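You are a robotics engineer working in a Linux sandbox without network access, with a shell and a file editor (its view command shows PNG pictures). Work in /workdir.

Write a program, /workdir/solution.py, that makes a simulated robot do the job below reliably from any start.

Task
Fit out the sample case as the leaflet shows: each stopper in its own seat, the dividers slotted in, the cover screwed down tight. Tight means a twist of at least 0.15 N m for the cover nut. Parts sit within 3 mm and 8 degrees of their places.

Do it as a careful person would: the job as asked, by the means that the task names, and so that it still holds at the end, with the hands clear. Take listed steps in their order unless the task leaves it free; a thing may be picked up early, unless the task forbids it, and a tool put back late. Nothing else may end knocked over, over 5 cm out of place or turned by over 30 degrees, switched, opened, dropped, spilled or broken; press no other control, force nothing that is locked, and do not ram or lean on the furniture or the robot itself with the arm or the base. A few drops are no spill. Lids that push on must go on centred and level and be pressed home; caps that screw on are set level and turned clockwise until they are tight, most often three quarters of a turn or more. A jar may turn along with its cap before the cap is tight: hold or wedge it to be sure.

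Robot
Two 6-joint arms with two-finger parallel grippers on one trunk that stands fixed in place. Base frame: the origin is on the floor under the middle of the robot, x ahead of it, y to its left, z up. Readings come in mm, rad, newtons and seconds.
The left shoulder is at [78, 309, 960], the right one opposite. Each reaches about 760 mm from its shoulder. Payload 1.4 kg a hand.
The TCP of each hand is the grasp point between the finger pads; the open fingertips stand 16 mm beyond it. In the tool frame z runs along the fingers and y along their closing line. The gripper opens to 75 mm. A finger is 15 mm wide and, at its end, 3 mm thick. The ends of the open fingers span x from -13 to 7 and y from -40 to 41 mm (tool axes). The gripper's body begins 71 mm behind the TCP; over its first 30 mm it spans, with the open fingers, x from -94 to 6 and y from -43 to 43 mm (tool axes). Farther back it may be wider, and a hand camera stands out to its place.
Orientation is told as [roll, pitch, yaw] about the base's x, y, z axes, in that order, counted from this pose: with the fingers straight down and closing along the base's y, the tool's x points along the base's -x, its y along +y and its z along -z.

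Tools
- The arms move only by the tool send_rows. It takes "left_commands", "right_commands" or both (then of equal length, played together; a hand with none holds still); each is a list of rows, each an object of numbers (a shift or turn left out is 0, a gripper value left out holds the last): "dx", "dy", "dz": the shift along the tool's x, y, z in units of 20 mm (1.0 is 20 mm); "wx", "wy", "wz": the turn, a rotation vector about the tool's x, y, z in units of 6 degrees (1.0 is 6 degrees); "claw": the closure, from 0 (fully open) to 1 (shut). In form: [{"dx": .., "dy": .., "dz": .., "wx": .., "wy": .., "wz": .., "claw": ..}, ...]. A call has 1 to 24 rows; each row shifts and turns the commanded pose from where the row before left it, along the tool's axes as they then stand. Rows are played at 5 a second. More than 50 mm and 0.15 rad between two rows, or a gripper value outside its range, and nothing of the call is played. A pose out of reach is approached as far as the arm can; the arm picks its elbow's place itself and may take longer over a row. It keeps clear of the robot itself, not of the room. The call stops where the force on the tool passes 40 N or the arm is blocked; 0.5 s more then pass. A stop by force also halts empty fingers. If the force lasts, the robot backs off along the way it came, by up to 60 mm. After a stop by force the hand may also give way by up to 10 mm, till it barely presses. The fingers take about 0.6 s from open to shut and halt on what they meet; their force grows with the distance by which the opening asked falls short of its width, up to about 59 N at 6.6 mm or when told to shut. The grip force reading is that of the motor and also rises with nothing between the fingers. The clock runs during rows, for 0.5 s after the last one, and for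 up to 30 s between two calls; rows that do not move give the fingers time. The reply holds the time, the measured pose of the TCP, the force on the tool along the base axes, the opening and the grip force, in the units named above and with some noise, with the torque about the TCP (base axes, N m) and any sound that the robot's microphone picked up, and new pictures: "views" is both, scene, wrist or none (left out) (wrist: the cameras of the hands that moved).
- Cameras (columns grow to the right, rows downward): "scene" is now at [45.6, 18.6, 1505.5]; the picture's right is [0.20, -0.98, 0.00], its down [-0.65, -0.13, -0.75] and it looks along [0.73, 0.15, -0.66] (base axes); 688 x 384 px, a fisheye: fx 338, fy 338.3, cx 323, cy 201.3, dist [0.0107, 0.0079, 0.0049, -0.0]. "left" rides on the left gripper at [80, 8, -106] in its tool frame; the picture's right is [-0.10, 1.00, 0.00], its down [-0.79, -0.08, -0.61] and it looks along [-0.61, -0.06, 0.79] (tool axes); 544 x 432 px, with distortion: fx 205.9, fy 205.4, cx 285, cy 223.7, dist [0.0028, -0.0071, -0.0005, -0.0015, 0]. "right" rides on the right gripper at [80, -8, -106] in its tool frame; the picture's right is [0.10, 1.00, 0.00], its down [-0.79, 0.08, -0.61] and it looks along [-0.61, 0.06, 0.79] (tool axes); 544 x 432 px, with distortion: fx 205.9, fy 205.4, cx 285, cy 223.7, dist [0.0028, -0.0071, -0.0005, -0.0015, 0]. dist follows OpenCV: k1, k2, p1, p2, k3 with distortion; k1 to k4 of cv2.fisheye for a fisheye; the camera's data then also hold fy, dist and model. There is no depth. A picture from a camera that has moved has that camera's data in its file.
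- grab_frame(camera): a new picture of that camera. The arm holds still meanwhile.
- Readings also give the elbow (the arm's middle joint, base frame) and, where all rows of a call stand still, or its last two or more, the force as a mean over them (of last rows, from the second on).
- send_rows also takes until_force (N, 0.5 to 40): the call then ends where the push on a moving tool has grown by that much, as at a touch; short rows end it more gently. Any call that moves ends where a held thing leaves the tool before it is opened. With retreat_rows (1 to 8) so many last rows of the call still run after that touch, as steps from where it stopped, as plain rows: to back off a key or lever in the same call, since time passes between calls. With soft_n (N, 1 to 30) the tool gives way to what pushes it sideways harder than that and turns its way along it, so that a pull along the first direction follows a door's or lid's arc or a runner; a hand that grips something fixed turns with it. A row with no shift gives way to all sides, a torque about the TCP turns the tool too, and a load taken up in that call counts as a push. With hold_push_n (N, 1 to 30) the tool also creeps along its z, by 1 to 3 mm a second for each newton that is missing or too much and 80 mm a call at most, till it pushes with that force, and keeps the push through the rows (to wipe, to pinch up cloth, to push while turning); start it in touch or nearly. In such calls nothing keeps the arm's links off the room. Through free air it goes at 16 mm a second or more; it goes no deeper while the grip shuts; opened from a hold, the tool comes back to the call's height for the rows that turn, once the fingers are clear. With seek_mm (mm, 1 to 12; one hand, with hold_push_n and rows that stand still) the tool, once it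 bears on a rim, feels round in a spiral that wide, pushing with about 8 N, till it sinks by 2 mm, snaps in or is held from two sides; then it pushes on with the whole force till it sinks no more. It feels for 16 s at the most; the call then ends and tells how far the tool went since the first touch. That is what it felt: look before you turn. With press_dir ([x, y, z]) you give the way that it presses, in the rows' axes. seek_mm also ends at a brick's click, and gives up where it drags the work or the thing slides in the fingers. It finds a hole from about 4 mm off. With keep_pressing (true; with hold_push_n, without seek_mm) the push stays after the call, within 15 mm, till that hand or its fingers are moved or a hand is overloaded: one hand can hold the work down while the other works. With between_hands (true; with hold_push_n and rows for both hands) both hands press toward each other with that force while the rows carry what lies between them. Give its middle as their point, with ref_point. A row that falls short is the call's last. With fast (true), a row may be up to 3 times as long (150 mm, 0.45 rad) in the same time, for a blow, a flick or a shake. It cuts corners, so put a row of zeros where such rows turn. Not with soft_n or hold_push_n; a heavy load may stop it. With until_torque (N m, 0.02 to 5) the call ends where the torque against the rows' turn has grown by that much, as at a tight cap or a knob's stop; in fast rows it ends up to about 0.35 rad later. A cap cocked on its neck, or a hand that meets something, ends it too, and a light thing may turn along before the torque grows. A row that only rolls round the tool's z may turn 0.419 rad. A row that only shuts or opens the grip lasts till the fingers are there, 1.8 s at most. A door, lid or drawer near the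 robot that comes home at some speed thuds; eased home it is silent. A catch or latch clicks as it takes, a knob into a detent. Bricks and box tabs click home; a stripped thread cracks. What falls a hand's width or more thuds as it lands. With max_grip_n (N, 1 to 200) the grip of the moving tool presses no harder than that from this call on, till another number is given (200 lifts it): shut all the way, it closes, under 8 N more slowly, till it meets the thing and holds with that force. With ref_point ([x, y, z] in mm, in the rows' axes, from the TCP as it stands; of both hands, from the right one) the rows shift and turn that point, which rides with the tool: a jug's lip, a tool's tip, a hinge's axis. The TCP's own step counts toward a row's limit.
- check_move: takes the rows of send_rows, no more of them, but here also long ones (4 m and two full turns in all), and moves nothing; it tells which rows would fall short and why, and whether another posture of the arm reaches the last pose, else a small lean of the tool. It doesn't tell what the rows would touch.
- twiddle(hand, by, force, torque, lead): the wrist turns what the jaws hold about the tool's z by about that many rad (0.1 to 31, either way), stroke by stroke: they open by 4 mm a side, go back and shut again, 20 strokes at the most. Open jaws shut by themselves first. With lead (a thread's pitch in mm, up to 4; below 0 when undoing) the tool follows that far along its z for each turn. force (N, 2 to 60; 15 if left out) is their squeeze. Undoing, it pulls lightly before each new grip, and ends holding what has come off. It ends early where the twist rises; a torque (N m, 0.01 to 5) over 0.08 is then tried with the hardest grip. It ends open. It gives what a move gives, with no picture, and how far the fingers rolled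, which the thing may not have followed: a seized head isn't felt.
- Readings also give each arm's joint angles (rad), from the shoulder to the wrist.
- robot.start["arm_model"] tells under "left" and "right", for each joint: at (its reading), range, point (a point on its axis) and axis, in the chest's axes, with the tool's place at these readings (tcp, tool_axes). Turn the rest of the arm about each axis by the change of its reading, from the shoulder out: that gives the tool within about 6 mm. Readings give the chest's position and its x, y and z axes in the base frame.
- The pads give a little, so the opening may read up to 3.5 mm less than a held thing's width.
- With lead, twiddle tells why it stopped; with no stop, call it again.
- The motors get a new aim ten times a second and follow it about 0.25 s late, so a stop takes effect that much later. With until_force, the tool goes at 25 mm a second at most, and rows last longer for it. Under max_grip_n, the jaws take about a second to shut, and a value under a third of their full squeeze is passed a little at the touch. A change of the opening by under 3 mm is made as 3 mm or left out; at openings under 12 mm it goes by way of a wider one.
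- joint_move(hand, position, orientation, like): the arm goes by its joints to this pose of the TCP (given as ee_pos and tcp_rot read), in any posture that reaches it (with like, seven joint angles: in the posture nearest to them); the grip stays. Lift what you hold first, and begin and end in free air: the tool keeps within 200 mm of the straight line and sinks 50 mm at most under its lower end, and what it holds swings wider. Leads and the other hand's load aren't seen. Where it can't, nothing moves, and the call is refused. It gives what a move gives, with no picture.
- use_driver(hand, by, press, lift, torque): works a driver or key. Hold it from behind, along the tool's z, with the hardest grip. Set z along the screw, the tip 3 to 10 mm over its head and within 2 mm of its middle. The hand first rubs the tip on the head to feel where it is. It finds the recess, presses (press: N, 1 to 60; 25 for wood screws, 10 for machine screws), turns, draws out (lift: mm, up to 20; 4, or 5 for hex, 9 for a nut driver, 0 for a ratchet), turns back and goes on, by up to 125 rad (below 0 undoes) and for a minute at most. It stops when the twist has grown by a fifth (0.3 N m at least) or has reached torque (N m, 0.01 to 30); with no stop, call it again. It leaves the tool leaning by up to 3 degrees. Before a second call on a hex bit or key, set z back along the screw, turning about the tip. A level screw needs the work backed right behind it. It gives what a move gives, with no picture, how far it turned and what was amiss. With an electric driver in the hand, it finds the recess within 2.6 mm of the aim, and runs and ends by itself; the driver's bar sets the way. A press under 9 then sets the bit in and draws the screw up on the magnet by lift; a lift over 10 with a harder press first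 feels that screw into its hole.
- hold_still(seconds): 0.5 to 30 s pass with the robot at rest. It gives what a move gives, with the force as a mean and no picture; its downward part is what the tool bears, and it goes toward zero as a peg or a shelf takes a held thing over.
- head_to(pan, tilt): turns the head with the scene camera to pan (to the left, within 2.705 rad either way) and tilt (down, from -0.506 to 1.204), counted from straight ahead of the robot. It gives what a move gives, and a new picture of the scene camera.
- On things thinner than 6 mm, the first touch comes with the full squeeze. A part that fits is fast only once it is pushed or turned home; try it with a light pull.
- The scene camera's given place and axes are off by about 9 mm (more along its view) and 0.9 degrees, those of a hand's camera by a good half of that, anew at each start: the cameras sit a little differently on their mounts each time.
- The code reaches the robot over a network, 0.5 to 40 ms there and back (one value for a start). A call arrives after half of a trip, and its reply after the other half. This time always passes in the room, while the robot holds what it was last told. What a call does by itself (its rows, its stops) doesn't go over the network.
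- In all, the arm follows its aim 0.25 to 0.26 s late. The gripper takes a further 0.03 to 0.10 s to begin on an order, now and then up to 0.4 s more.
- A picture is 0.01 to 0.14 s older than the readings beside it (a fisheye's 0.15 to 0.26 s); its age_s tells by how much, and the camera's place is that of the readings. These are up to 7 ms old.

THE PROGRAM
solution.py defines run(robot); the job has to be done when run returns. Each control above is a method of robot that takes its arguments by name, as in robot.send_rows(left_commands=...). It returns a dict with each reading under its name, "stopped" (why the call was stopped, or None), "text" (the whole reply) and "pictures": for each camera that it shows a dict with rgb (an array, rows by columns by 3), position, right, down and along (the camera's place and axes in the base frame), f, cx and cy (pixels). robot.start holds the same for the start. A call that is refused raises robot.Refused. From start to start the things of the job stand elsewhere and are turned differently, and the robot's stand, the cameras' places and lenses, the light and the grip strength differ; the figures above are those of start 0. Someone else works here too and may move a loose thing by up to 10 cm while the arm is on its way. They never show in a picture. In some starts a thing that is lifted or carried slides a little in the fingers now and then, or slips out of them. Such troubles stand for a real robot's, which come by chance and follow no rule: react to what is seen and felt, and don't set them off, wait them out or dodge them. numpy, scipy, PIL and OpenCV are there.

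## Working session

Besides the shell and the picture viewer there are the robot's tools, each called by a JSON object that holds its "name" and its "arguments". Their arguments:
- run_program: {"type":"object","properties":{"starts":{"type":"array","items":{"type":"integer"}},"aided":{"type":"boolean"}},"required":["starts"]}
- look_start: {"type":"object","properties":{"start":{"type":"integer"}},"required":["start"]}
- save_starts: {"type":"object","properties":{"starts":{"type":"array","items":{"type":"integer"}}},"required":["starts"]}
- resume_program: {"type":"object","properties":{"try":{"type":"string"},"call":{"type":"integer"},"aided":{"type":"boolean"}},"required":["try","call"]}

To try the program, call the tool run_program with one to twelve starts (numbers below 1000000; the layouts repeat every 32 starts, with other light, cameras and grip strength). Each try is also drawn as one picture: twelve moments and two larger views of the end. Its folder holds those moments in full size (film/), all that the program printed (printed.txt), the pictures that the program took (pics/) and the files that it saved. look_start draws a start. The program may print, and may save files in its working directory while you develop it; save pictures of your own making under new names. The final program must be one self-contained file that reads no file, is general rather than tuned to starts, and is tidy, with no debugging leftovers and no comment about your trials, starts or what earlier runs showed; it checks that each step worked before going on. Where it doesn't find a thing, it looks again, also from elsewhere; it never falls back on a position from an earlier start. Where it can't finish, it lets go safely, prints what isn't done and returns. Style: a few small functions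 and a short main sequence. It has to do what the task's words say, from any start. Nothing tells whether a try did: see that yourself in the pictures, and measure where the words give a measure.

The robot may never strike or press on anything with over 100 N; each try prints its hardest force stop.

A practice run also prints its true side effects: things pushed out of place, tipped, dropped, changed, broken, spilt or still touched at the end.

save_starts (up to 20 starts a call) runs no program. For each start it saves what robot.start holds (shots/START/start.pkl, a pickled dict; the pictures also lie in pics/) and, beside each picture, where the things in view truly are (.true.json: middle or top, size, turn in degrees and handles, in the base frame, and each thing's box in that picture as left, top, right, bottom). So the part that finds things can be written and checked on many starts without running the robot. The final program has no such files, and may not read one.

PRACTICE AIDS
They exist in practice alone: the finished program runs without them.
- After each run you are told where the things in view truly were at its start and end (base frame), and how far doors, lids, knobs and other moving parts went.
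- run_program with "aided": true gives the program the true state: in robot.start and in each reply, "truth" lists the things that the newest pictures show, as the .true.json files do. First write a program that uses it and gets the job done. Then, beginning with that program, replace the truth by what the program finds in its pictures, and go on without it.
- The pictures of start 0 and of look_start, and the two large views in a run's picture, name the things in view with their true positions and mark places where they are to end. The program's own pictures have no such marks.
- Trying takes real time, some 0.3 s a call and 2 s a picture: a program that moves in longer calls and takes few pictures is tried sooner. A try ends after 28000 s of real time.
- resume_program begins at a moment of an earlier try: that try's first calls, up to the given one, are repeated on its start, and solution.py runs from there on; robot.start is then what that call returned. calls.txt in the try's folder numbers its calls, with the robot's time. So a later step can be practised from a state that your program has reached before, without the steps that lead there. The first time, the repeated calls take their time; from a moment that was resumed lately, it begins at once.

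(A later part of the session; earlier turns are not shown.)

```bash
cd /workdir; cat src/10_arm.py src/20_vision.py
```

```text
from contextlib import suppress
from functools import cache
from itertools import accumulate, product, takewhile

import cv2
import numpy as np
from scipy.ndimage import gaussian_filter1d
from scipy.optimize import least_squares
from scipy.spatial import ConvexHull
from scipy.spatial.transform import Rotation

TABLE = 740.0
DOWN = np.diag([-1.0, 1.0, -1.0])
UP = np.array([0.0, 0, 1])


class Trouble(Exception):
    """A step that could not be done."""


def frame(p=(0, 0, 0), R=np.eye(3)):
    T = np.eye(4)
    T[:3, :3], T[:3, 3] = R, p
    return T


def turn(v):
    return cv2.Rodrigues(np.asarray(v, float))[0]


def angle(R):
    return Rotation.from_matrix(R[:3, :3]).as_rotvec()


def flat(x, y, z, yaw=0.0):
    return frame((x, y, z), turn((0, 0, np.radians(yaw))))


def turns(yaws):
    return [flat(0, 0, 0, yaw) for yaw in yaws]


def heading(v):
    return np.degrees(np.arctan2(v[1], v[0]))


def put(T, points):
    return np.asarray(points, float) @ T[:3, :3].T + T[:3, 3]


def moved(T, shift):
    return frame(T[:3, 3] + shift, T[:3, :3])


def tool(p, azimuth, lean, roll=0.0):
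    """The hand at p, its fingers leaning from straight down toward the azimuth."""
    R = turn((0, 0, np.radians(azimuth))) @ turn((0, -np.radians(lean), 0)) @ DOWN
    return frame(p, R @ turn((0, 0, -np.radians(roll))))


def tips_at(p, azimuth, lean):
    """The hand with the lower edge of its fingertips level with p, and their middle over it."""
    return tool(p + 5.5 * abs(np.sin(np.radians(lean))) * UP, azimuth, lean) @ frame((0, 0, -16))


def between(A, B, s):
    return frame(A[:3, 3] + s * (B[:3, 3] - A[:3, 3]), A[:3, :3] @ turn(s * angle(A[:3, :3].T @ B[:3, :3])))


inv = np.linalg.inv
norm = np.linalg.norm


# ---------------------------------------------------------------- the arms' geometry

UPPER, FORE, CROOK, WRIST, TOOL = 264.0, np.hypot(60, 245), np.arctan2(60, 245), 74.0, np.array([44, 0, 166.2])
LOW, HIGH = np.array([-2.5, -1.5, 0.45, -1.5, 0.07, -2.02]), np.array([2.5, 2.0, 3.0, 1.5, 3.07, 2.02])


class Linkage:
    """The geometry of one arm. The left one is the right one's mirror image."""

    def __init__(self, side):
        self.side, self.sign = side, 1 if side == "right" else -1
        self.base = np.array([60, -300 * self.sign, 960.0])

    def links(self, q):
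        s = self.sign
        steps = [(self.base, (0, 0, s * q[0])), ((20, 0, 0), (0, q[1], 0)), ((0, 0, UPPER), (0, q[2], 0)),
                 ((-60, 0, 245), (0, q[3], 0)), ((0, 0, WRIST), (s * (q[4] - np.pi / 2), 0, 0)),
                 ((0, 0, 0), (0, 0, s * q[5])), (TOOL, (0, 0, 0))]
        return list(accumulate((frame(p, turn(v)) for p, v in steps), np.matmul))

    def fk(self, q):
        return self.links(q)[-1]

    def jacobian(self, q, point=None):
        *links, tcp = self.links(q)
        axes = [T[:3, k] * s for T, k, s in zip(links, (2, 1, 1, 1, 0, 2), (self.sign, 1, 1, 1, self.sign, self.sign))]
        arms = (tcp[:3, 3] if point is None else point) - np.array(links)[:, :3, 3]
        return np.vstack([np.cross(axes, arms).T, np.transpose(axes)])

    def ik(self, T):
        """Joint angles for a pose; too far a pose gives an elbow angle below its limit."""
        x, y, z = T[:3, 3] - T[:3, :3] @ TOOL - self.base
        swing = np.arctan2(y, x)
        R = turn((0, 0, -swing)) @ T[:3, :3]
        pitch, wag, roll = np.arctan2(R[0, 2], R[2, 2]) % (2 * np.pi), -np.arcsin(R[1, 2]), np.arctan2(R[1, 0], R[1, 1])
        r, z = np.hypot(x, y) - 20 - WRIST * np.sin(pitch), z - WRIST * np.cos(pitch)
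        bend = np.arccos(np.clip((r * r + z * z - UPPER ** 2 - FORE ** 2) / (2 * UPPER * FORE), -1, 1))
        lift = np.arctan2(r, z) - np.arctan2(FORE * np.sin(bend), UPPER + FORE * np.cos(bend))
        elbow = bend + CROOK
        return np.array([self.sign * swing, lift, elbow, pitch - lift - elbow, self.sign * wag + np.pi / 2, self.sign * roll])

    @staticmethod
    def slack(q):
        """How far the joints stay from their limits, in rad."""
        return min((q - LOW).min(), (HIGH - q).min())


# ---------------------------------------------------------------- seeing
# Things are unions of convex bodies. Their outlines are fitted to the colour edges of a picture.

COLOURS = dict(table=(196, 180, 142), wood=(105, 58, 38), felt=(28, 56, 38), slot=(55, 30, 20), brass=(170, 120, 35),
               board=(56, 55, 60), cork=(190, 135, 85), pale=(200, 160, 110), brown=(135, 80, 45),
               black=(26, 24, 24), ply=(195, 148, 88), steel=(105, 98, 92), hand=(62, 60, 60),
               glass=(180, 175, 150), haze=(118, 116, 108), other=(90, 80, 70))
NAMES = list(COLOURS)


def tone(rgb):
    """Brightness and two hues, in which shading counts for little."""
    return np.log(np.asarray(rgb, np.float32) + 10) @ np.float32([[0.12, 0.8, 0.3], [0.12, -0.8, 0.3], [0.12, 0, -0.6]])


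TONES = tone([COLOURS[name] for name in NAMES])


class Body:
    def __init__(self, points, colour, trust=1.0):
        hull = ConvexHull(points)
        self.corners, self.colour, self.trust = hull.points[hull.vertices], NAMES.index(colour), trust
        self.middle = (self.corners.min(0) + self.corners.max(0)) / 2
        self.radius = norm(self.corners - self.middle, axis=1).max()
        self.planes = np.unique(hull.equations.round(6), axis=0)
        pairs = [(i, j, np.delete(hull.simplices[i], k)) for i, row in enumerate(hull.neighbors)
                 for k, j in enumerate(row) if i < j and hull.equations[i, :3] @ hull.equations[j, :3] < 0.99999]
        self.faces = hull.equations[[(i, j) for i, j, _ in pairs]]
        self.edges = hull.points[[ends for _, _, ends in pairs]]

    def outline(self, eye):
        facing = self.faces[..., :3] @ eye + self.faces[..., 3] > 0
        return self.edges[facing[:, 0] != facing[:, 1]]

    def hit(self, eye, rays):
        """How far each ray goes before it meets the body."""
        far = np.full(len(rays), np.inf)
        to = self.middle - eye
        near = np.flatnonzero(to @ to - (rays @ to) ** 2 < self.radius ** 2)
        slope = rays[near] @ self.planes[:, :3].T + 1e-12
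        cross = -(self.planes[:, :3] @ eye + self.planes[:, 3]) / slope
        enter, leave = np.where(slope < 0, cross, 0).max(1), np.where(slope > 0, cross, np.inf).min(1)
        far[near] = np.where(enter < leave, enter, np.inf)
        return far


class Thing:
    """A rigid thing. It may ride on another one, its base: a stopper on the tray, a nut in the hand."""

    def __init__(self, name, bodies, **traits):
        self.name, self.bodies, self.base, self.local = name, bodies, None, np.eye(4)
        self.seen, self.match, self.round, self.astray, self.play, self.home, self.axis = 0.0, 0.0, False, False, None, None, UP
        self.__dict__.update(traits)

    pose = property(lambda self: self.base.pose @ self.local if self.base else self.local)
    place = property(lambda self: self.pose[:3, 3])
    yaw = property(lambda self: heading(self.pose[:3, 0]))
    corners = property(lambda self: np.vstack([body.corners for body in self.bodies]))
    middle = property(lambda self: (self.corners.min(0) + self.corners.max(0)) / 2)

    def at(self, pose):
        self.local = inv(self.base.pose) @ pose if self.base else pose
        return self

    def on(self, base, local=None, play=None):
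        """Lets the thing ride on a base; play is the spread of its pose there, if it sits loosely."""
        pose = self.pose if local is None else base.pose @ local
        self.base, self.play = base, play
        return self.at(pose)

    def rides(self, other):
        return self is other or bool(self.base) and self.base.rides(other)

    def doubt(self, mm):
        """The spread of a shift by that much over its base, and of a turn that moves its outline as far.
        A thing that has gone astray may also lie askew on something."""
        yaw = 0 if self.round else min(np.degrees(mm / norm(self.corners[:, :2], axis=1).max()), 4)
        return spread(mm - 0.6 * mm * np.abs(self.pose[2, :3]), mm * (1 - self.axis)) if self.astray else on_table(mm, yaw)

    def resting(self, R):
        """The pose in which it stands on the ground with its middle over the origin, if it is turned so."""
        return frame((*-(R @ self.middle)[:2], -(self.corners @ R[2]).min()), R)

    def gap(self, points):
        """About how near the points come to the thing; below 0 if one is inside."""
        local, corners = put(inv(self.pose), points), self.corners
        local = local[np.all((local > corners.min(0) - 30) & (local < corners.max(0) + 30), 1)]
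        return min((local @ b.planes[:, :3].T + b.planes[:, 3]).max(1).min(initial=30) for b in self.bodies)


class View:
    """A picture, and the pose of its camera."""

    def __init__(self, picture, pose=None):
        self.data, self.rgb = picture, picture["rgb"].astype(np.float32)
        axes = np.transpose([picture[k] for k in ("right", "down", "along")])
        self.pose = frame(picture["position"], turn(angle(axes))) if pose is None else pose
        self.tones = cv2.GaussianBlur(tone(self.rgb), (0, 0), 0.7)
        if picture["model"] == "fisheye":       # the head's camera is the paler one
            self.tones *= np.float32([1.2, 1.65, 1.65])

    eye = property(lambda self: self.pose[:3, 3])
    parts = property(lambda self: [self])

    def pixels(self, points):
        c, (k1, k2, k3, k4, *_) = put(inv(self.pose), points), self.data["dist"]
        x, y = np.moveaxis(c[..., :2] / np.maximum(c[..., 2:], 1.0), -1, 0)
        r2 = np.clip(x * x + y * y, 1e-12, 5)
        if self.data["model"] == "fisheye":
            t = np.arctan(np.sqrt(r2))
            k = t * (1 + k1 * t ** 2 + k2 * t ** 4 + k3 * t ** 6 + k4 * t ** 8) / np.sqrt(r2)
            x, y = x * k, y * k
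        else:
            k = 1 + k1 * r2 + k2 * r2 ** 2
            x, y = x * k + 2 * k3 * x * y + k4 * (r2 + 2 * x * x), y * k + k3 * (r2 + 2 * y * y) + 2 * k4 * x * y
        return np.stack([self.data["f"] * x + self.data["cx"], self.data["fy"] * y + self.data["cy"]], -1)

    def sample(self, image, uv):
        uv = uv.astype(np.float32)
        return cv2.remap(image, uv[..., 0], uv[..., 1], cv2.INTER_CUBIC, borderMode=cv2.BORDER_REPLICATE)

    def cast(self, things, points):
        """For the ray to each point: the number of the first body met, and its distance."""
        rays = points - self.eye
        rays /= norm(rays, axis=1)[:, None]
        far = np.array([body.hit(put(inv(t.pose), self.eye), rays @ t.pose[:3, :3])
                        for t in things for body in t.bodies])
        return np.where(np.isfinite(far.min(0)), far.argmin(0), -1), far.min(0)

    def colours(self, things, points):
        """What is expected in the direction of each point."""
        palette = np.array([body.colour for t in things for body in t.bodies] + [NAMES.index("other")])
        return palette[self.cast(things, points.reshape(-1, 3))[0]].reshape(points.shape[:-1])

    def shows(self, points):
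        uv, size = self.pixels(points), np.array(self.rgb.shape[1::-1])
        return np.all((uv > 4) & (uv < size - 5), -1) & (put(inv(self.pose), points)[..., 2] > 20)

    def outlines(self, things, wanted, gap=3.0):
        """Points on the visible outlines of the wanted things, with what is expected at either side."""
        eye, f, found = self.eye, self.data["f"], []
        bodies = [(t, body) for t in things for body in t.bodies]
        for number, (thing, body) in enumerate(bodies):
            if thing in wanted and body.trust:
                ends = put(thing.pose, body.outline(put(inv(thing.pose), eye)))
                depth = norm(ends - eye, axis=2)[..., None]
                rays = (ends - eye) / depth
                length = np.r_[0, np.cumsum(norm(rays[:, 1] - rays[:, 0], axis=1))] * f
                at = np.arange(gap / 2, length[-1], gap)
                edge = np.searchsorted(length, at) - 1
                share = ((at - length[edge]) / np.diff(length)[edge])[:, None]
                weights = np.stack([1 - share, share], 1) / depth[edge]
                points = (ends[edge] * weights).sum(1) / weights.sum(1)
                out = np.cross(points - eye, ends[edge, 1] - ends[edge, 0])
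                out *= (np.sign(out @ (eye - put(thing.pose, body.middle))) / norm(out, axis=1))[:, None]
                found.append(np.c_[points, out, np.full(len(at), number)])
        found = np.vstack(found)
        found = found[self.shows(found[:, :3])]
        points, out, number = found[:, :3], found[:, 3:6], found[:, 6].astype(int)
        far = norm(points - eye, axis=1)
        nudge = out * (far / f)[:, None]
        first, depth = self.cast(things, np.vstack([points + k * nudge for k in (-0.2, -1.2, 0.4, 1.8)]))
        first, depth = first.reshape(4, -1), depth.reshape(4, -1)
        colours = np.array([body.colour for _, body in bodies] + [NAMES.index("other")])[first]
        good = (first[0] == number) & (colours[1] == colours[0]) & (colours[2] == colours[3]) \
            & (colours[2] != colours[0]) & (depth[2:].min(0) > far - 0.04 * far)
        owners = np.array([wanted.index(t) if t in wanted else -1 for t, _ in bodies])
        trust = np.array([body.trust for _, body in bodies])
        return points[good], out[good], owners[number[good]], trust[number[good]], colours[0, good], colours[2, good]

    def edges(self, points, out, inside, outside, reach):
        """How like the expected edge the picture is, at each whole pixel across the outline.
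        Shade and sheen can turn an edge's brightness round, so any edge counts a little unless its hues speak against it."""
        uv = self.pixels(points)
        along = self.pixels(points + np.cross(out, points - self.eye) * 0.002) - uv
        along /= norm(along, axis=1)[:, None]
        normal = along[:, ::-1] * [1, -1]
        normal *= np.sign(((self.pixels(points + 0.3 * out) - uv) * normal).sum(1))[:, None]
        line = uv[:, None] + normal[:, None] * np.arange(-reach - 1, reach + 2)[:, None]
        tones = np.mean([self.sample(self.tones, line + k * along[:, None]) for k in (-1.5, 0, 1.5)], 0)
        change, wanted = tones[:, 2:] - tones[:, :-2], (TONES[outside] - TONES[inside])[:, None]
        size, step = norm(wanted, axis=2), norm(change, axis=2)
        rise = np.maximum((change * wanted).sum(2) / size, 0) ** 2 / (step + 1e-3)
        against = np.minimum((change * wanted)[..., 1:].sum(2) / (norm(wanted[..., 1:], axis=2) + 0.1), 0)
        return uv, normal, np.maximum(peaks(rise / (0.3 * size + 0.02)), 0.4 * peaks(np.maximum(step + 1.5 * against, 0) / 0.06))

    def sharpen(self, uv, normal, offset):
        """The edge near each offset, to a fraction of a pixel."""
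        steps = np.arange(-2.5, 2.6, 0.5)
        rgb = self.sample(self.rgb, uv[:, None] + normal[:, None] * (offset[:, None] + steps)[..., None])
        slope = np.einsum("nlc,nc->nl", rgb[:, 2:] - rgb[:, :-2], rgb[:, -2] - rgb[:, 1])
        weight = np.maximum(slope - 0.5 * slope.max(1)[:, None], 0) + 1e-6
        return offset + weight @ steps[1:-1] / weight.sum(1)


class Views(View):
    """Several pictures side by side, to be fitted as one. Its points are those of its latest outlines."""

    def __init__(self, views):
        self.views, self.pose, self.counts = views, views[0].pose, []
        self.rgb, self.tones = np.hstack([v.rgb for v in views]), np.hstack([v.tones for v in views])

    eye = property(lambda self: np.repeat([v.eye for v in self.views], self.counts, 0))
    parts = property(lambda self: self.views)

    def outlines(self, things, wanted, gap=3.0):
        found = [view.outlines(things, wanted, gap) for view in self.views]
        self.counts = [len(points) for points, *_ in found]
        return [np.concatenate(column) for column in zip(*found)]

    def pixels(self, points):
        shares = zip(self.views, np.split(points, np.cumsum(self.counts)))
        return np.vstack([view.pixels(own) + (k * view.rgb.shape[1], 0) for k, (view, own) in enumerate(shares)])


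def peaks(rows):
    """Near 1 where a row has a local maximum above 1."""
    highest = np.maximum(rows, np.maximum(np.roll(rows, 1, 1), np.roll(rows, -1, 1)))
    return np.tanh(rows ** 2) * (rows / (highest + 1e-6)) ** 3


def twist(v):
    return frame(v[:3], turn(v[3:]))


def spread(mm, degrees):
    return np.r_[np.broadcast_to(mm, 3), np.radians(np.broadcast_to(degrees, 3))]


def on_table(mm, degrees):
    return spread((mm, mm, 0), (0, 0, degrees))


def fit(view, things, loose, wanted=None, hand=None, sway=np.zeros(6)):
    """Moves the loose things ({thing: spread}), and sways the camera along with its hand,
    until the outlines of the wanted things lie on the picture's edges. Tells what share of them does."""
    wanted = list(wanted or loose)
    scale = np.concatenate([sway] + list(loose.values()))
    free, pivot = np.flatnonzero(scale), frame((hand or view).pose[:3, 3])
    camera, grip, starts = view.pose, hand and hand.pose, [thing.local for thing in loose]

    def apply(x):
        v = np.zeros(len(scale))
        v[free] = x * scale[free]
        shift = pivot @ twist(v[:6]) @ inv(pivot)
        view.pose = shift @ camera
        if hand:
            hand.at(shift @ grip)
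        for thing, start, own in zip(loose, starts, v[6:].reshape(-1, 6)):
            thing.local = start @ twist(own)

    def slopes(points, out, owner, uv, normal):
        pull = out * (((view.pixels(points + 0.1 * out) - uv) * normal).sum(1) / 0.1)[:, None]
        movers = [(pivot, -1.0 * np.array([not t.rides(hand) for t in wanted]))]
        movers += [(thing.pose, np.array([t.rides(thing) for t in wanted])) for thing in loose]
        parts = [np.c_[pull @ T[:3, :3], np.cross(points - T[:3, 3], pull) @ T[:3, :3]] * follows[owner, None]
                 for T, follows in movers]
        return (np.hstack(parts) * scale)[:, free]

    x, rng = np.zeros(len(free)), np.random.default_rng(0)
    for stage in range(4):
        points, out, owner, trust, inside, outside = view.outlines(things, wanted, 3.0 if stage else 4.0)
        if len(points) < 6:
            apply(0 * x)
            for thing in wanted:
                thing.seen = thing.match = 0.0
            return 0.0
        uv, normal, _ = view.edges(points, out, inside, outside, 0)
        J = slopes(points, out, owner, uv, normal)
        doubt = max(np.percentile(norm(J, axis=1), 80) / (1, 3.5, 99, 99)[stage], 1.0)
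        reach = int(min(2.5 * doubt + 3, 60))
        score = view.edges(points, out, inside, outside, reach)[2]
        if stage < 2:
            x = x + search(score * trust[:, None], J, x, doubt, 1 / (1, 3.5)[stage], rng)
        else:
            close = score * np.exp(-(np.arange(-reach, reach + 1) / 2.5) ** 2)
            offset, weight = view.sharpen(uv, normal, close.argmax(1) - reach), close.max(1) * trust
            step = np.zeros(len(x))
            for width in (2.0, 1.2, 0.8, 0.6, 0.6):
                w = weight / (1 + ((offset - J @ step) / width) ** 2) ** 2
                info = (J.T * w) @ J + np.eye(len(x))
                step = np.linalg.solve(info, (J.T * w) @ offset - x)
            x = x + step
        apply(x)
    hits = (close.max(1) > 0.25) & (np.abs(offset - J @ step) < 1.2)
    for k, thing in enumerate(wanted):
        thing.seen = trust[owner == k].sum()
        thing.match = (trust * hits)[owner == k].sum() / (thing.seen + 3)
    telling = np.abs(J) / np.abs(J).max(0).clip(1e-9) * trust[:, None]
    weakest = ((hits @ telling + 0.5) / (telling.sum(0) + 1)).min()
    log("      m %.2f w %.2f" % (hits @ trust / (trust.sum() + 3), weakest))  # DEV
    return (hits @ trust / (trust.sum() + 3) + weakest) / 2


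def search(score, J, x, doubt, width, rng):
    """The step that puts most outline points on edges: tries many, then narrows down around the best."""
    reach, rows = score.shape[1] // 2, np.arange(len(score))
    best = np.zeros((1, len(x)))
    for blur in np.geomspace(max(doubt / 3, 0.8), 0.8, 6):
        soft = np.tanh(gaussian_filter1d(score, blur, axis=1, mode="constant") * blur * 2)
        soft[:, [0, -1]] = 0
        if len(best) == 1:
            tries = rng.normal(size=(1500, len(x))) * 1.2 * width
        else:
            shape = np.linalg.cholesky(inv(J.T @ J / len(J) / blur ** 2 * len(x) / 2 + np.eye(len(x)) * 4 / width ** 2))
            tries = np.repeat(best, 50, 0) + rng.normal(size=(50 * len(best), len(x))) @ shape.T
        tries = np.vstack([best, tries])
        at = np.clip(np.rint(tries @ J.T).astype(int) + reach, 0, 2 * reach)
        worth = soft[rows, at].sum(1) - (0.5 + 0.002 * len(rows)) * ((x + tries) ** 2).sum(1)
        best = tries[np.argsort(-worth)[:12]]
    return best[0]


def grid(centre, half, step, z):
    xs, ys = (c + np.arange(-(h // step), h // step + 1) * step for c, h in zip(centre, np.broadcast_to(half, 2)))
    return np.stack(np.broadcast_arrays(xs[:, None], ys[None], z), -1)


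def likeness(view, things, points):
    """How like each known colour the picture is at the points, the light being judged by the table."""
    table = grid((600, 0), (200, 560), 12, TABLE)
    table = table[view.shows(table) & (view.colours(things, table) == NAMES.index("table"))]
    tint = np.median(view.sample(view.tones, view.pixels(table[None]))[0], 0) - TONES[0] if len(table) else 0
    off = (view.sample(view.tones, view.pixels(points)) - tint)[..., None, :] - TONES
    return np.float32(1 / (1 + ((off / (0.13, 0.13, 0.13)) ** 2).sum(-1)))


def gains(view, things, thing, poses, patch, area):
    """How much better a thing, with what rides on it, explains the colours: for each pose, shifted all over the area."""
    parts, others = [t for t in things if t.rides(thing)], [t for t in things if not t.rides(thing)]
    like, behind = likeness(view, others, area), view.colours(others, area)
    open_ = np.float32(view.shows(area) & (behind != NAMES.index("hand")))
    explained = np.take_along_axis(like, behind[..., None], -1)[..., 0]
    mean = lambda image, mask: cv2.matchTemplate(image * open_, np.float32(mask / mask.sum()), cv2.TM_CCORR)
    scores, before = [], thing.local
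    for pose in poses:
        thing.at(pose)
        labels = view.colours(parts, patch)
        inside = ~np.isin(labels, (NAMES.index("other"), NAMES.index("glass")))
        rim = cv2.dilate(np.uint8(inside), np.ones((7, 7))) > cv2.dilate(np.uint8(inside), np.ones((3, 3)))
        gain = sum(mean(like[..., k] - explained, labels == k) * np.mean(labels[inside] == k) for k in set(labels[inside]))
        scores.append(gain + 0.5 * mean(explained - 0.6, rim))
    thing.local = before
    return scores


def spot(view, things, thing, centre, half, stances, z=TABLE, count=1):
    """The places in an area at which a thing best explains the colours: for each, its poses with their gains, the best first."""
    size = max(norm(put(inv(thing.pose) @ t.pose, t.corners), axis=1).max() for t in things if t.rides(thing)) + 30
    step, poses = min(size / 22, 5.0), [flat(*centre[:2], z) @ stance for stance in stances]
    patch, area = grid(centre, size, step, z), grid(centre, np.add(half, size), step, z)
    scores, found = np.mean([gains(part, things, thing, poses, patch, area) for part in view.parts], 0), []
    places = area[len(patch) // 2:, len(patch) // 2:][:scores.shape[1], :scores.shape[2]].reshape(-1, 3)
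    scores = scores.reshape(len(poses), -1)
    for _ in range(count):
        near = np.flatnonzero(norm(places - places[scores.max(0).argmax()], axis=1) < 24)
        own = [(row.max(), flat(*places[near[row.argmax()]]) @ stance) for row, stance in zip(scores[:, near], stances)]
        found.append(sorted(own, key=lambda option: -option[0]))
        scores[:, near] = -1
    return found
```

```bash
cd /workdir; cat src/30_models.py src/40_motion.py
```

```text
# ---------------------------------------------------------------- what the things are like (mm)
# A thing's origin is the middle of its foot. The case's x is its short axis; a divider's x is its normal.
# A stopper or a nut is round about its axis, and its last body is the one to be gripped.

FLOOR, WALL, STUD_TOP, BOARD, SHEET = 8.4, 46.4, 60.3, 8.0, 3.0
RING, BOX = 4.0, 10.0       # the heights of the seats' rims
PITCH, TIGHT = 0.8, 0.15    # the studs' thread, and the twist that a nut must have (N m)
STUDS = [(x, y) for y in (158, -158) for x in (55, -55)]
SLOTS = (90, 30, -30, -90)
RACK_PLACES = (-54, -18, 18, 54)


def block(xs, ys, zs, colour, bevel=0.2, trust=1.0):
    corners = np.array([(x, y, z) for x in xs for y in ys for z in zs], float)
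    inward = -np.sign(corners - corners.mean(0)) * bevel
    return Body(np.vstack([corners + inward * keep for keep in 1 - np.eye(3)]), colour, trust)


def drum(foot, top, zs, colour, pose=np.eye(4), trust=1.0, bevel=0.9, sides=24):
    """A cylinder or cone about z, from its diameters."""
    profile = [(foot / 2 - bevel, zs[0]), (foot / 2, zs[0] + bevel), (top / 2, zs[1] - bevel), (top / 2 - bevel, zs[1])]
    around = np.arange(sides) * 2 * np.pi / sides
    return Body(put(pose, [(r * np.cos(a), r * np.sin(a), z) for r, z in profile for a in around]), colour, trust)


def make_table():
    return Thing("table", [block((340, 1000), (-600, 600), (TABLE - 30, TABLE), "table", trust=0)])


def make_tray():
    return Thing("tray", [block((-69.5, 69.5), (-124.3, 124.3), (0, BOARD), "board", 0.7)])


def make_case(stoppers):
    bodies = [block((-78, 78), (-166, 166), (0, FLOOR - 0.1), "wood", 1.1),
              block((-68, 68), (-148, 148), (2, FLOOR), "felt", 0.01, 0)]
    for s in (-1, 1):
        bodies += [block((s * 72, s * 78), (-166, 166), (FLOOR - 2, WALL), "wood", 0.6),
                   block((-78, 78), (s * 152, s * 166), (FLOOR - 2, WALL), "wood", 0.6),
                   block((s * 68, s * 73), (-152, 152), (FLOOR - 0.3, WALL), "wood"),
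                   block((-72, 72), (s * 148, s * 153), (FLOOR - 0.3, WALL), "wood"),
                   block((-2.4, 2.4), (s * 147.9, s * 149), (FLOOR, WALL - 3), "slot", 0.01, 0.5)]
        bodies += [block((s * 67.9, s * 69), (y - 2.4, y + 2.4), (FLOOR, WALL - 3), "slot", 0.01, 0.5) for y in SLOTS]
    for stopper in stoppers:
        (x, y, _), rim = stopper.corners.max(0) + 3.5, (FLOOR - 1, FLOOR + (RING if stopper.round else BOX))
        body = drum(2 * x, 2 * x, rim, "felt", bevel=0.1) if stopper.round else block((-x, x), (-y, y), rim, "felt")
        bodies.append(Body(body.corners + stopper.seat[:3, 3] - FLOOR * UP, "felt", 0))
    return Thing("case", bodies)


def make_stud():
    return Thing("stud", [drum(4.8, 4.8, (-1, STUD_TOP - WALL), "brass", sides=12)], round=True)


def lying_cork(name, length, width, colour, home, seat):
    body = drum(width, width, (-length / 2, length / 2), colour, frame((0, 0, width / 2), turn((0, np.pi / 2, 0))))
    return Thing(name, [body], width=width, hold=width / 2 - 4, axis=np.eye(3)[0],
                 home=flat(-36, home, BOARD), seat=flat(-35, seat, FLOOR))


def upright_stopper(name, foot, top, height, home, seat, head=0, colour="cork"):
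    bodies = [drum(foot, foot, (0, head), colour), drum(top, top, (head - 1, height), "pale")] if head else \
        [drum(foot, top, (0, height), colour)]
    return Thing(name, bodies, width=top if head else (foot + top) / 2, hold=max(head + 3.5, height - 18), round=True,
                 home=flat(36, home, BOARD), seat=flat(35, seat, FLOOR))


def make_stoppers():
    """In the leaflet's order: the lying corks, then the upright stoppers."""
    return [lying_cork("long wine cork", 53.8, 25, "pale", -51, 120),
            lying_cork("natural wine cork", 44.8, 24, "cork", 102, 60),
            lying_cork("fat sparkling cork", 47.8, 30, "cork", -102, 0),
            lying_cork("dark granule cork", 43.6, 23, "brown", 51, -60),
            lying_cork("short wine cork", 32.8, 22, "cork", 0, -120),
            upright_stopper("plastic-top stopper", 28.5, 19.5, 31.5, 0, 120, 12.2, "black"),
            upright_stopper("wood-top stopper", 33.6, 19.5, 33.7, -102, 60, 14.4, "wood"),
            upright_stopper("jar bung", 40, 35.7, 25.4, 102, 0),
            upright_stopper("metal-top stopper", 30.5, 19.5, 32.6, 51, -60, 13.4, "brass"),
            upright_stopper("tapered flask cork", 22, 18.3, 33.1, -51, -120)]


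def make_rack(name, half, clip, places):
    clips = [block((x + s * 2.5, x + s * 8.3), (y - 8, y + 8), (BOARD - 1, 19.7), "black", 0.7)
             for x in places for s in (-1, 1) for y in (-clip, clip)]
    return Thing(name, [block((-half[0], half[0]), (-half[1], half[1]), (0, BOARD), "steel", 0.7)] + clips,
                 clips=np.array(list(product(places, (-clip, clip), [0]))))


def make_long_divider():
    ends = [-151.5] + [y + s * 2.4 for y in SLOTS[::-1] for s in (-1, 1)] + [151.5]
    bodies = [block((-2, 2), ys, (0, 37), "ply") for ys in zip(ends[::2], ends[1::2])]
    return Thing("long divider", bodies + [block((-2, 2), (-151.5, 151.5), (0, 18.5), "ply")],
                 width=4, half=151.5, hold=112)


def make_short_divider():
    bodies = [block((-2, 2), (s * 2.4, s * 71.5), (0, 37), "ply") for s in (-1, 1)]
    return Thing("short divider", bodies + [block((-2, 2), (-71.5, 71.5), (18.5, 37), "ply")],
                 width=4, half=71.5, hold=40)


def make_cover(colour="glass"):
    return Thing("cover", [block((-8, 8), (-30, 30), (SHEET, 25.1), "wood", 3),
                           block((-78, 78), (-166.2, 166.2), (0, SHEET), colour)], width=16, seat=flat(0, 0, WALL))


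def make_nut():
    hole = drum(6.6, 6.6, (-0.02, 11.02), "slot", trust=0.5, bevel=0.01, sides=12)
    return Thing("cover nut", [hole, drum(14, 14, (0, 4), "brass", trust=0), drum(25.3, 25.3, (2.8, 11), "brass", bevel=0.7)],
                 width=25.3, round=True)


def stances(thing):
    """The ways in which a stopper or a nut can come to lie."""
    side, over = turn((0, np.pi / 2, 0)), turn((0, np.pi, 0))
    ways = [np.eye(3), over] + [T[:3, :3] @ side for T in turns(range(0, 360, 30))] if thing.round else \
        [side] + [T[:3, :3] for T in turns(range(-90, 90, 18))]
    return [thing.resting(R) for R in ways]


FINGER = [(16, -5.2, 0, 2.8), (2.5, -18.9, 0.3, 5.2), (-10.2, -28, 0.6, 7.5), (-45, -65, 4, 21.8), (-62, -80, 3, 27)]


@cache
def hand_bodies(opening):
    """FINGER gives sections along the tool's z: the far edge's x, and the y of the inner and the outer face."""
    bodies = [Body([(x, s * (y + opening / 2), z) for z, far, *ys in FINGER[a:b] for x in (5.5, far) for y in ys], "hand", trust)
              for s in (-1, 1) for a, b, trust in ((0, 3, 1), (2, 4, 1), (3, 5, 0))]
    return bodies + [block((-94, 9), (-62, 62), (-120, -57), "hand", trust=0)]


@cache
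def hand_points(opening):
    """Points all over the fingers, the palm and the camera's housing."""
    zs = np.r_[16:-20:-3, -20:-63:-7]
    far, inner, outer = (np.interp(-zs, [-row[0] for row in FINGER], [row[k] for row in FINGER]) for k in (1, 2, 3))
    points = [np.c_[5.5 + (far - 5.5) * share, s * (y + opening / 2), zs]
              for share in (0, 0.33, 0.67, 1) for y in (inner, outer) for s in (-1, 1)]
    palm = [(x, y, z) for x in (-94, -40, 9) for y in (-55, 0, 55) for z in (-62, -100)]
    return np.vstack(points + [palm, np.array(list(np.ndindex(2, 2, 2))) * [34, 54, 34] + [68, -27, -130]])


# ---------------------------------------------------------------- moving an arm with soft, sticky joints

LAG = np.array([4.5, 21, 14, 11, 9, 8]) / 1000      # how far a sliding joint trails its command
BIAS = np.array([0, -2, -2, -2, 0, 0]) / 1000       # the command that leaves a joint unloaded
STICK = np.array([10, 27, 17, 13, 10, 12]) / 1000   # the short pulse that just makes a joint slip
STIFFNESS = np.array([80, 80, 80, 10, 10, 10]) * 1000.0
CLEAR = TABLE + 115                                 # the height at which a hand passes over everything
HIGH_UP = TABLE + 200                               # the same, should a divider hang down from the fingers


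class Arm(Linkage):
    """The hand is truly at drift @ fk(q + offsets) @ tip, and its camera at hand @ eye."""

    def __init__(self, robot, side):
        super().__init__(side)
        self.robot, self.hand = robot, Thing("hand", [])
        self.offsets, self.tip, self.drift = np.zeros(6), np.eye(4), np.eye(4)
        self.stick, self.q, self.backlash = np.array([STICK, STICK]), np.zeros(6), np.zeros(6)
        self.read(robot.start)
        self.eye = inv(self.reading) @ View(robot.start["pictures"][side]).pose
        self.sync()

    pose = property(lambda self: self.hand.pose)

    def true(self, q):
        return self.drift @ self.fk(q + self.backlash + self.offsets) @ self.tip

    def solve(self, T):
        return self.ik(inv(self.drift) @ T @ inv(self.tip)) - self.offsets - self.backlash

    def room(self, T):
        return self.slack(self.solve(T))

    def facing(self, p, lean, roll=0.0):
        return tool(p, heading(p - self.base), lean, self.sign * roll)

    def over(self, p, lean=0, roll=0.0, ahead=0.0):
        """The hand at p, or that far behind it, leaning outward by at least that much and by as much as it takes to reach."""
        poses = [self.facing(p, more, roll) @ frame((0, 0, -ahead)) for more in range(lean, 58, 2)]
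        return next((T for T in poses if self.room(T) > 0.2), poses[-1])

    def lifted(self, T, mm):
        """The pose raised by the shoulder alone, which takes no more reach."""
        return self.true(self.solve(T) - [0, mm / norm(T[:2, 3] - self.base[:2]), 0, 0, 0, 0])

    def above(self, T, mm):
        """The pose raised straight up, if that is within reach."""
        return max(moved(T, mm * UP), self.lifted(T, mm), key=lambda P: min(self.room(P), 0.15))

    def read(self, reply):
        R = Rotation.from_euler("xyz", reply[self.side + "_tcp_rot"]).as_matrix() @ DOWN
        self.reading, self.opening = frame(reply[self.side + "_ee_pos"], R), reply[self.side + "_grip_width"]
        before, self.q, self.reply = self.q, self.ik(self.reading), reply
        self.backlash[0] = np.clip(self.backlash[0] + before[0] - self.q[0], -0.0025, 0.0025)
        self.hand.at(self.true(self.q)).bodies = hand_bodies(round(self.opening, 1))

    def view(self):
        return View(self.robot.grab_frame(camera=self.side)["pictures"][self.side], self.pose @ self.eye)

    def sync(self):
        """Makes the commanded pose known, by commanding the present one outright."""
        self.aim = self.reading
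        rpy = Rotation.from_matrix(self.aim[:3, :3] @ DOWN).as_euler("xyz")
        with suppress(self.robot.Refused):
            self.read(self.robot.joint_move(hand=self.side, position=self.aim[:3, 3].tolist(), orientation=rpy.tolist()))

    def send(self, rows, **options):
        for k in range(0, len(rows), 24):
            self.read(self.robot.send_rows(**{self.side + "_commands": rows[k:k + 24]}, **options))
            if self.reply["stopped"]:
                why = self.reply["stopped"]
                self.sync()
                raise Trouble(f"the {self.side} arm was stopped: {why}")

    def play(self, commands, **options):
        """Plays joint commands, one a row."""
        rows = []
        for q in commands:
            start, goal = self.aim, self.fk(np.clip(q, LOW - 0.05, HIGH + 0.03))
            whole = inv(start) @ goal
            n = int(max(norm(whole[:3, 3]) / 48, norm(angle(whole)) / 0.14)) + 1
            for k in range(n):
                pose = between(start, goal, (k + 1) / n)
                step, self.aim = inv(self.aim) @ pose, pose
                values = np.r_[step[:3, 3] / 20, np.degrees(angle(step)) / 6].tolist()
                rows.append(dict(zip(("dx", "dy", "dz", "wx", "wy", "wz"), values)))
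        self.send(rows, **options)

    def jaws(self, opening, force=200):
        self.send([{"claw": float(np.clip(1 - opening / 75, 0, 1))}], max_grip_n=force)

    def follow(self, path, push=0.0, **options):
        """Follows joint angles, commanding ahead by what friction holds back, and pushing down with that force."""
        way = np.clip(np.diff(np.vstack([self.q, path]), axis=0) / 0.004, -1, 1)
        commands = list(path + BIAS + way * LAG - [self.jacobian(q)[2] * push / STIFFNESS for q in path])
        self.play(commands + commands[-1:], **options)

    def line(self, goals, step):
        path, start = [], self.pose
        for goal in goals:
            whole = inv(start) @ goal
            n = int(max(norm(whole[:3, 3]), 300 * norm(angle(whole))) / step) + 1
            path += [self.solve(between(start, goal, (k + 1) / n)) for k in range(n)]
            start = goal

    def glide(self, *goals, step=15.0, **options):
        path = self.line(goals, step)
        if min(map(self.slack, path)) < -0.03:
            raise Trouble(f"the {self.side} arm can't reach {goals[-1][:3, 3].round()}")
        self.follow(path, **options)
        if norm((self.pose - goals[-1])[:3, 3]) > 50:
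            raise Trouble(f"the {self.side} arm is held up")

    def raised(self, T, z):
        """The pose lifted to at least that height, and leant outward and drawn in if it takes that."""
        T, outward = moved(T, UP * max(z - T[2, 3], 0)), flat(0, 0, 0, heading(T[:3, 3] - self.base))
        poses = [frame(T[:3, 3] - 100 * lean * outward[:3, 0], turn(-lean * outward[:3, 1]) @ T[:3, :3])
                 for lean in np.arange(0, 0.4, 0.02)]
        return next((P for P in poses if self.room(P) > 0.02), T)

    def travel(self, goal, clear=CLEAR, step=35.0):
        """Goes up, across and down."""
        self.drift = np.eye(4)
        self.sync()
        across = start, end = self.raised(self.pose, clear), self.raised(goal, clear)
        if min(map(self.slack, self.line(across, step))) < 0:
            across = [self.raised(self.true(q), clear) for q in np.linspace(self.solve(start), self.solve(end), 12)]
        self.glide(*across, goal, step=step)

    def rest(self, x=300):
        goal = self.facing(np.array([x, -480 * self.sign, 950]), 10)
        if norm(goal[:3, 3] - self.pose[:3, 3]) > 40:
            self.travel(goal, HIGH_UP)

    def landing(self, goal, marks, joints):
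        """Where the marks (points that ride with the hand) would land if only these joints moved:
        the joint angles, the sideways miss in mm and the tilt in degrees."""
        q = self.q.copy()
        for _ in range(4):
            T = self.true(q)
            J = np.array([self.jacobian(q + self.offsets, p) for p in put(T, marks)])
            miss, tilt = put(goal, marks) - put(T, marks), angle(goal @ inv(T))
            rows = np.vstack([*J[:, :2], *0.2 * J[:, 2:3], 30 * J[:, 2].mean(0), 15 * J[0, 3:]])
            wants = np.r_[miss[:, :2].ravel(), 0.2 * miss[:, 2], 30 * miss[:, 2].mean(), 15 * tilt]
            q[joints] += np.linalg.lstsq(rows[:, joints], wants)[0]
        return q, norm(miss[:, :2], axis=1).max(), np.degrees(norm(tilt))

    def nudge(self, change):
        """Moves joints a little by a short pulse, and learns how much of it their friction takes."""
        start, way, size = self.q, np.sign(change), np.abs(change)
        side = (way > 0).astype(int), range(6)
        pulse = start + BIAS + way * (self.stick[side] + size + np.minimum(size * [0.6, 0, 0.2, 0.6, 0.6, 0.6], 0.007))
        self.play([pulse, pulse, start + BIAS + change])
        short = way * np.clip(start + change - self.q, -0.006, 0.006)
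        self.stick[side] = np.clip(self.stick[side] + 0.5 * short, 0.4 * STICK, 2 * STICK)
        log("    nudge", change * 1000, (self.q - start) * 1000)  # DEV

    def height(self, goal, marks):
        return (put(self.pose, marks) - put(goal, marks))[:, 2].mean()

    def poise(self, goal, marks, within, above=0.0, tilt=1.2):
        """Sets the hand that far above the goal, such that lowering the shoulder alone lands the marks on it."""
        play = 1.2 + 0.25 * above
        levers = np.array([500, 500, 500, 240, 170, 44 + norm(marks, axis=1).max()])
        for count in range(16):
            _, miss, lean = self.landing(goal, marks, [1])
            log("   poise %.2f %.2f h %.1f" % (miss, lean, self.height(goal, marks)))  # DEV
            if miss < within and lean < 1.5 * tilt and abs(self.height(goal, marks) - above) < play:
                return True
            if count > 4 and self.height(goal, marks) > above + play + 5:
                break
            q, miss, lean = self.landing(goal, marks, [1, 3, 4, 5])
            if miss > 0.6 * within or lean > tilt:
                q = self.solve(goal)
            change = q - self.q - [0, above / norm(goal[:2, 3] - self.base[:2]), 0, 0, 0, 0]
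            self.nudge(change * (np.abs(change) * levers > [0.7, 0.7 * play, 2, 0.4 * within, 0.3 * within, 0.3 * within]))
        self.stick = np.array([STICK, STICK])
        return False

    def lower(self, goal, marks, beyond=0.0):
        """Lowers the shoulder alone to that far beyond the goal. Tells how high above the goal the marks stay."""
        q, start = self.landing(moved(goal, -beyond * UP), marks, [1])[0], self.q
        steps = int(abs(q[1] - start[1]) / 0.008) + 1
        way = np.sign(q - start) * (LAG + STICK) / 2
        self.play([start + (q - start) * min(k / steps, 1) + way + BIAS for k in range(1, steps + 2)])
        return self.height(goal, marks)

    def press(self, force, point):
        """Bears down on what lies under the point."""
        load = self.jacobian(self.q + self.offsets, point)[2] * -force / STIFFNESS
        push = self.q + BIAS + [0, LAG[1], 0, 0, 0, 0]
        self.play([push + load * share for share in (0.3, 0.7, 1, 1)])

    def relax(self):
        self.play([self.q + BIAS])
```

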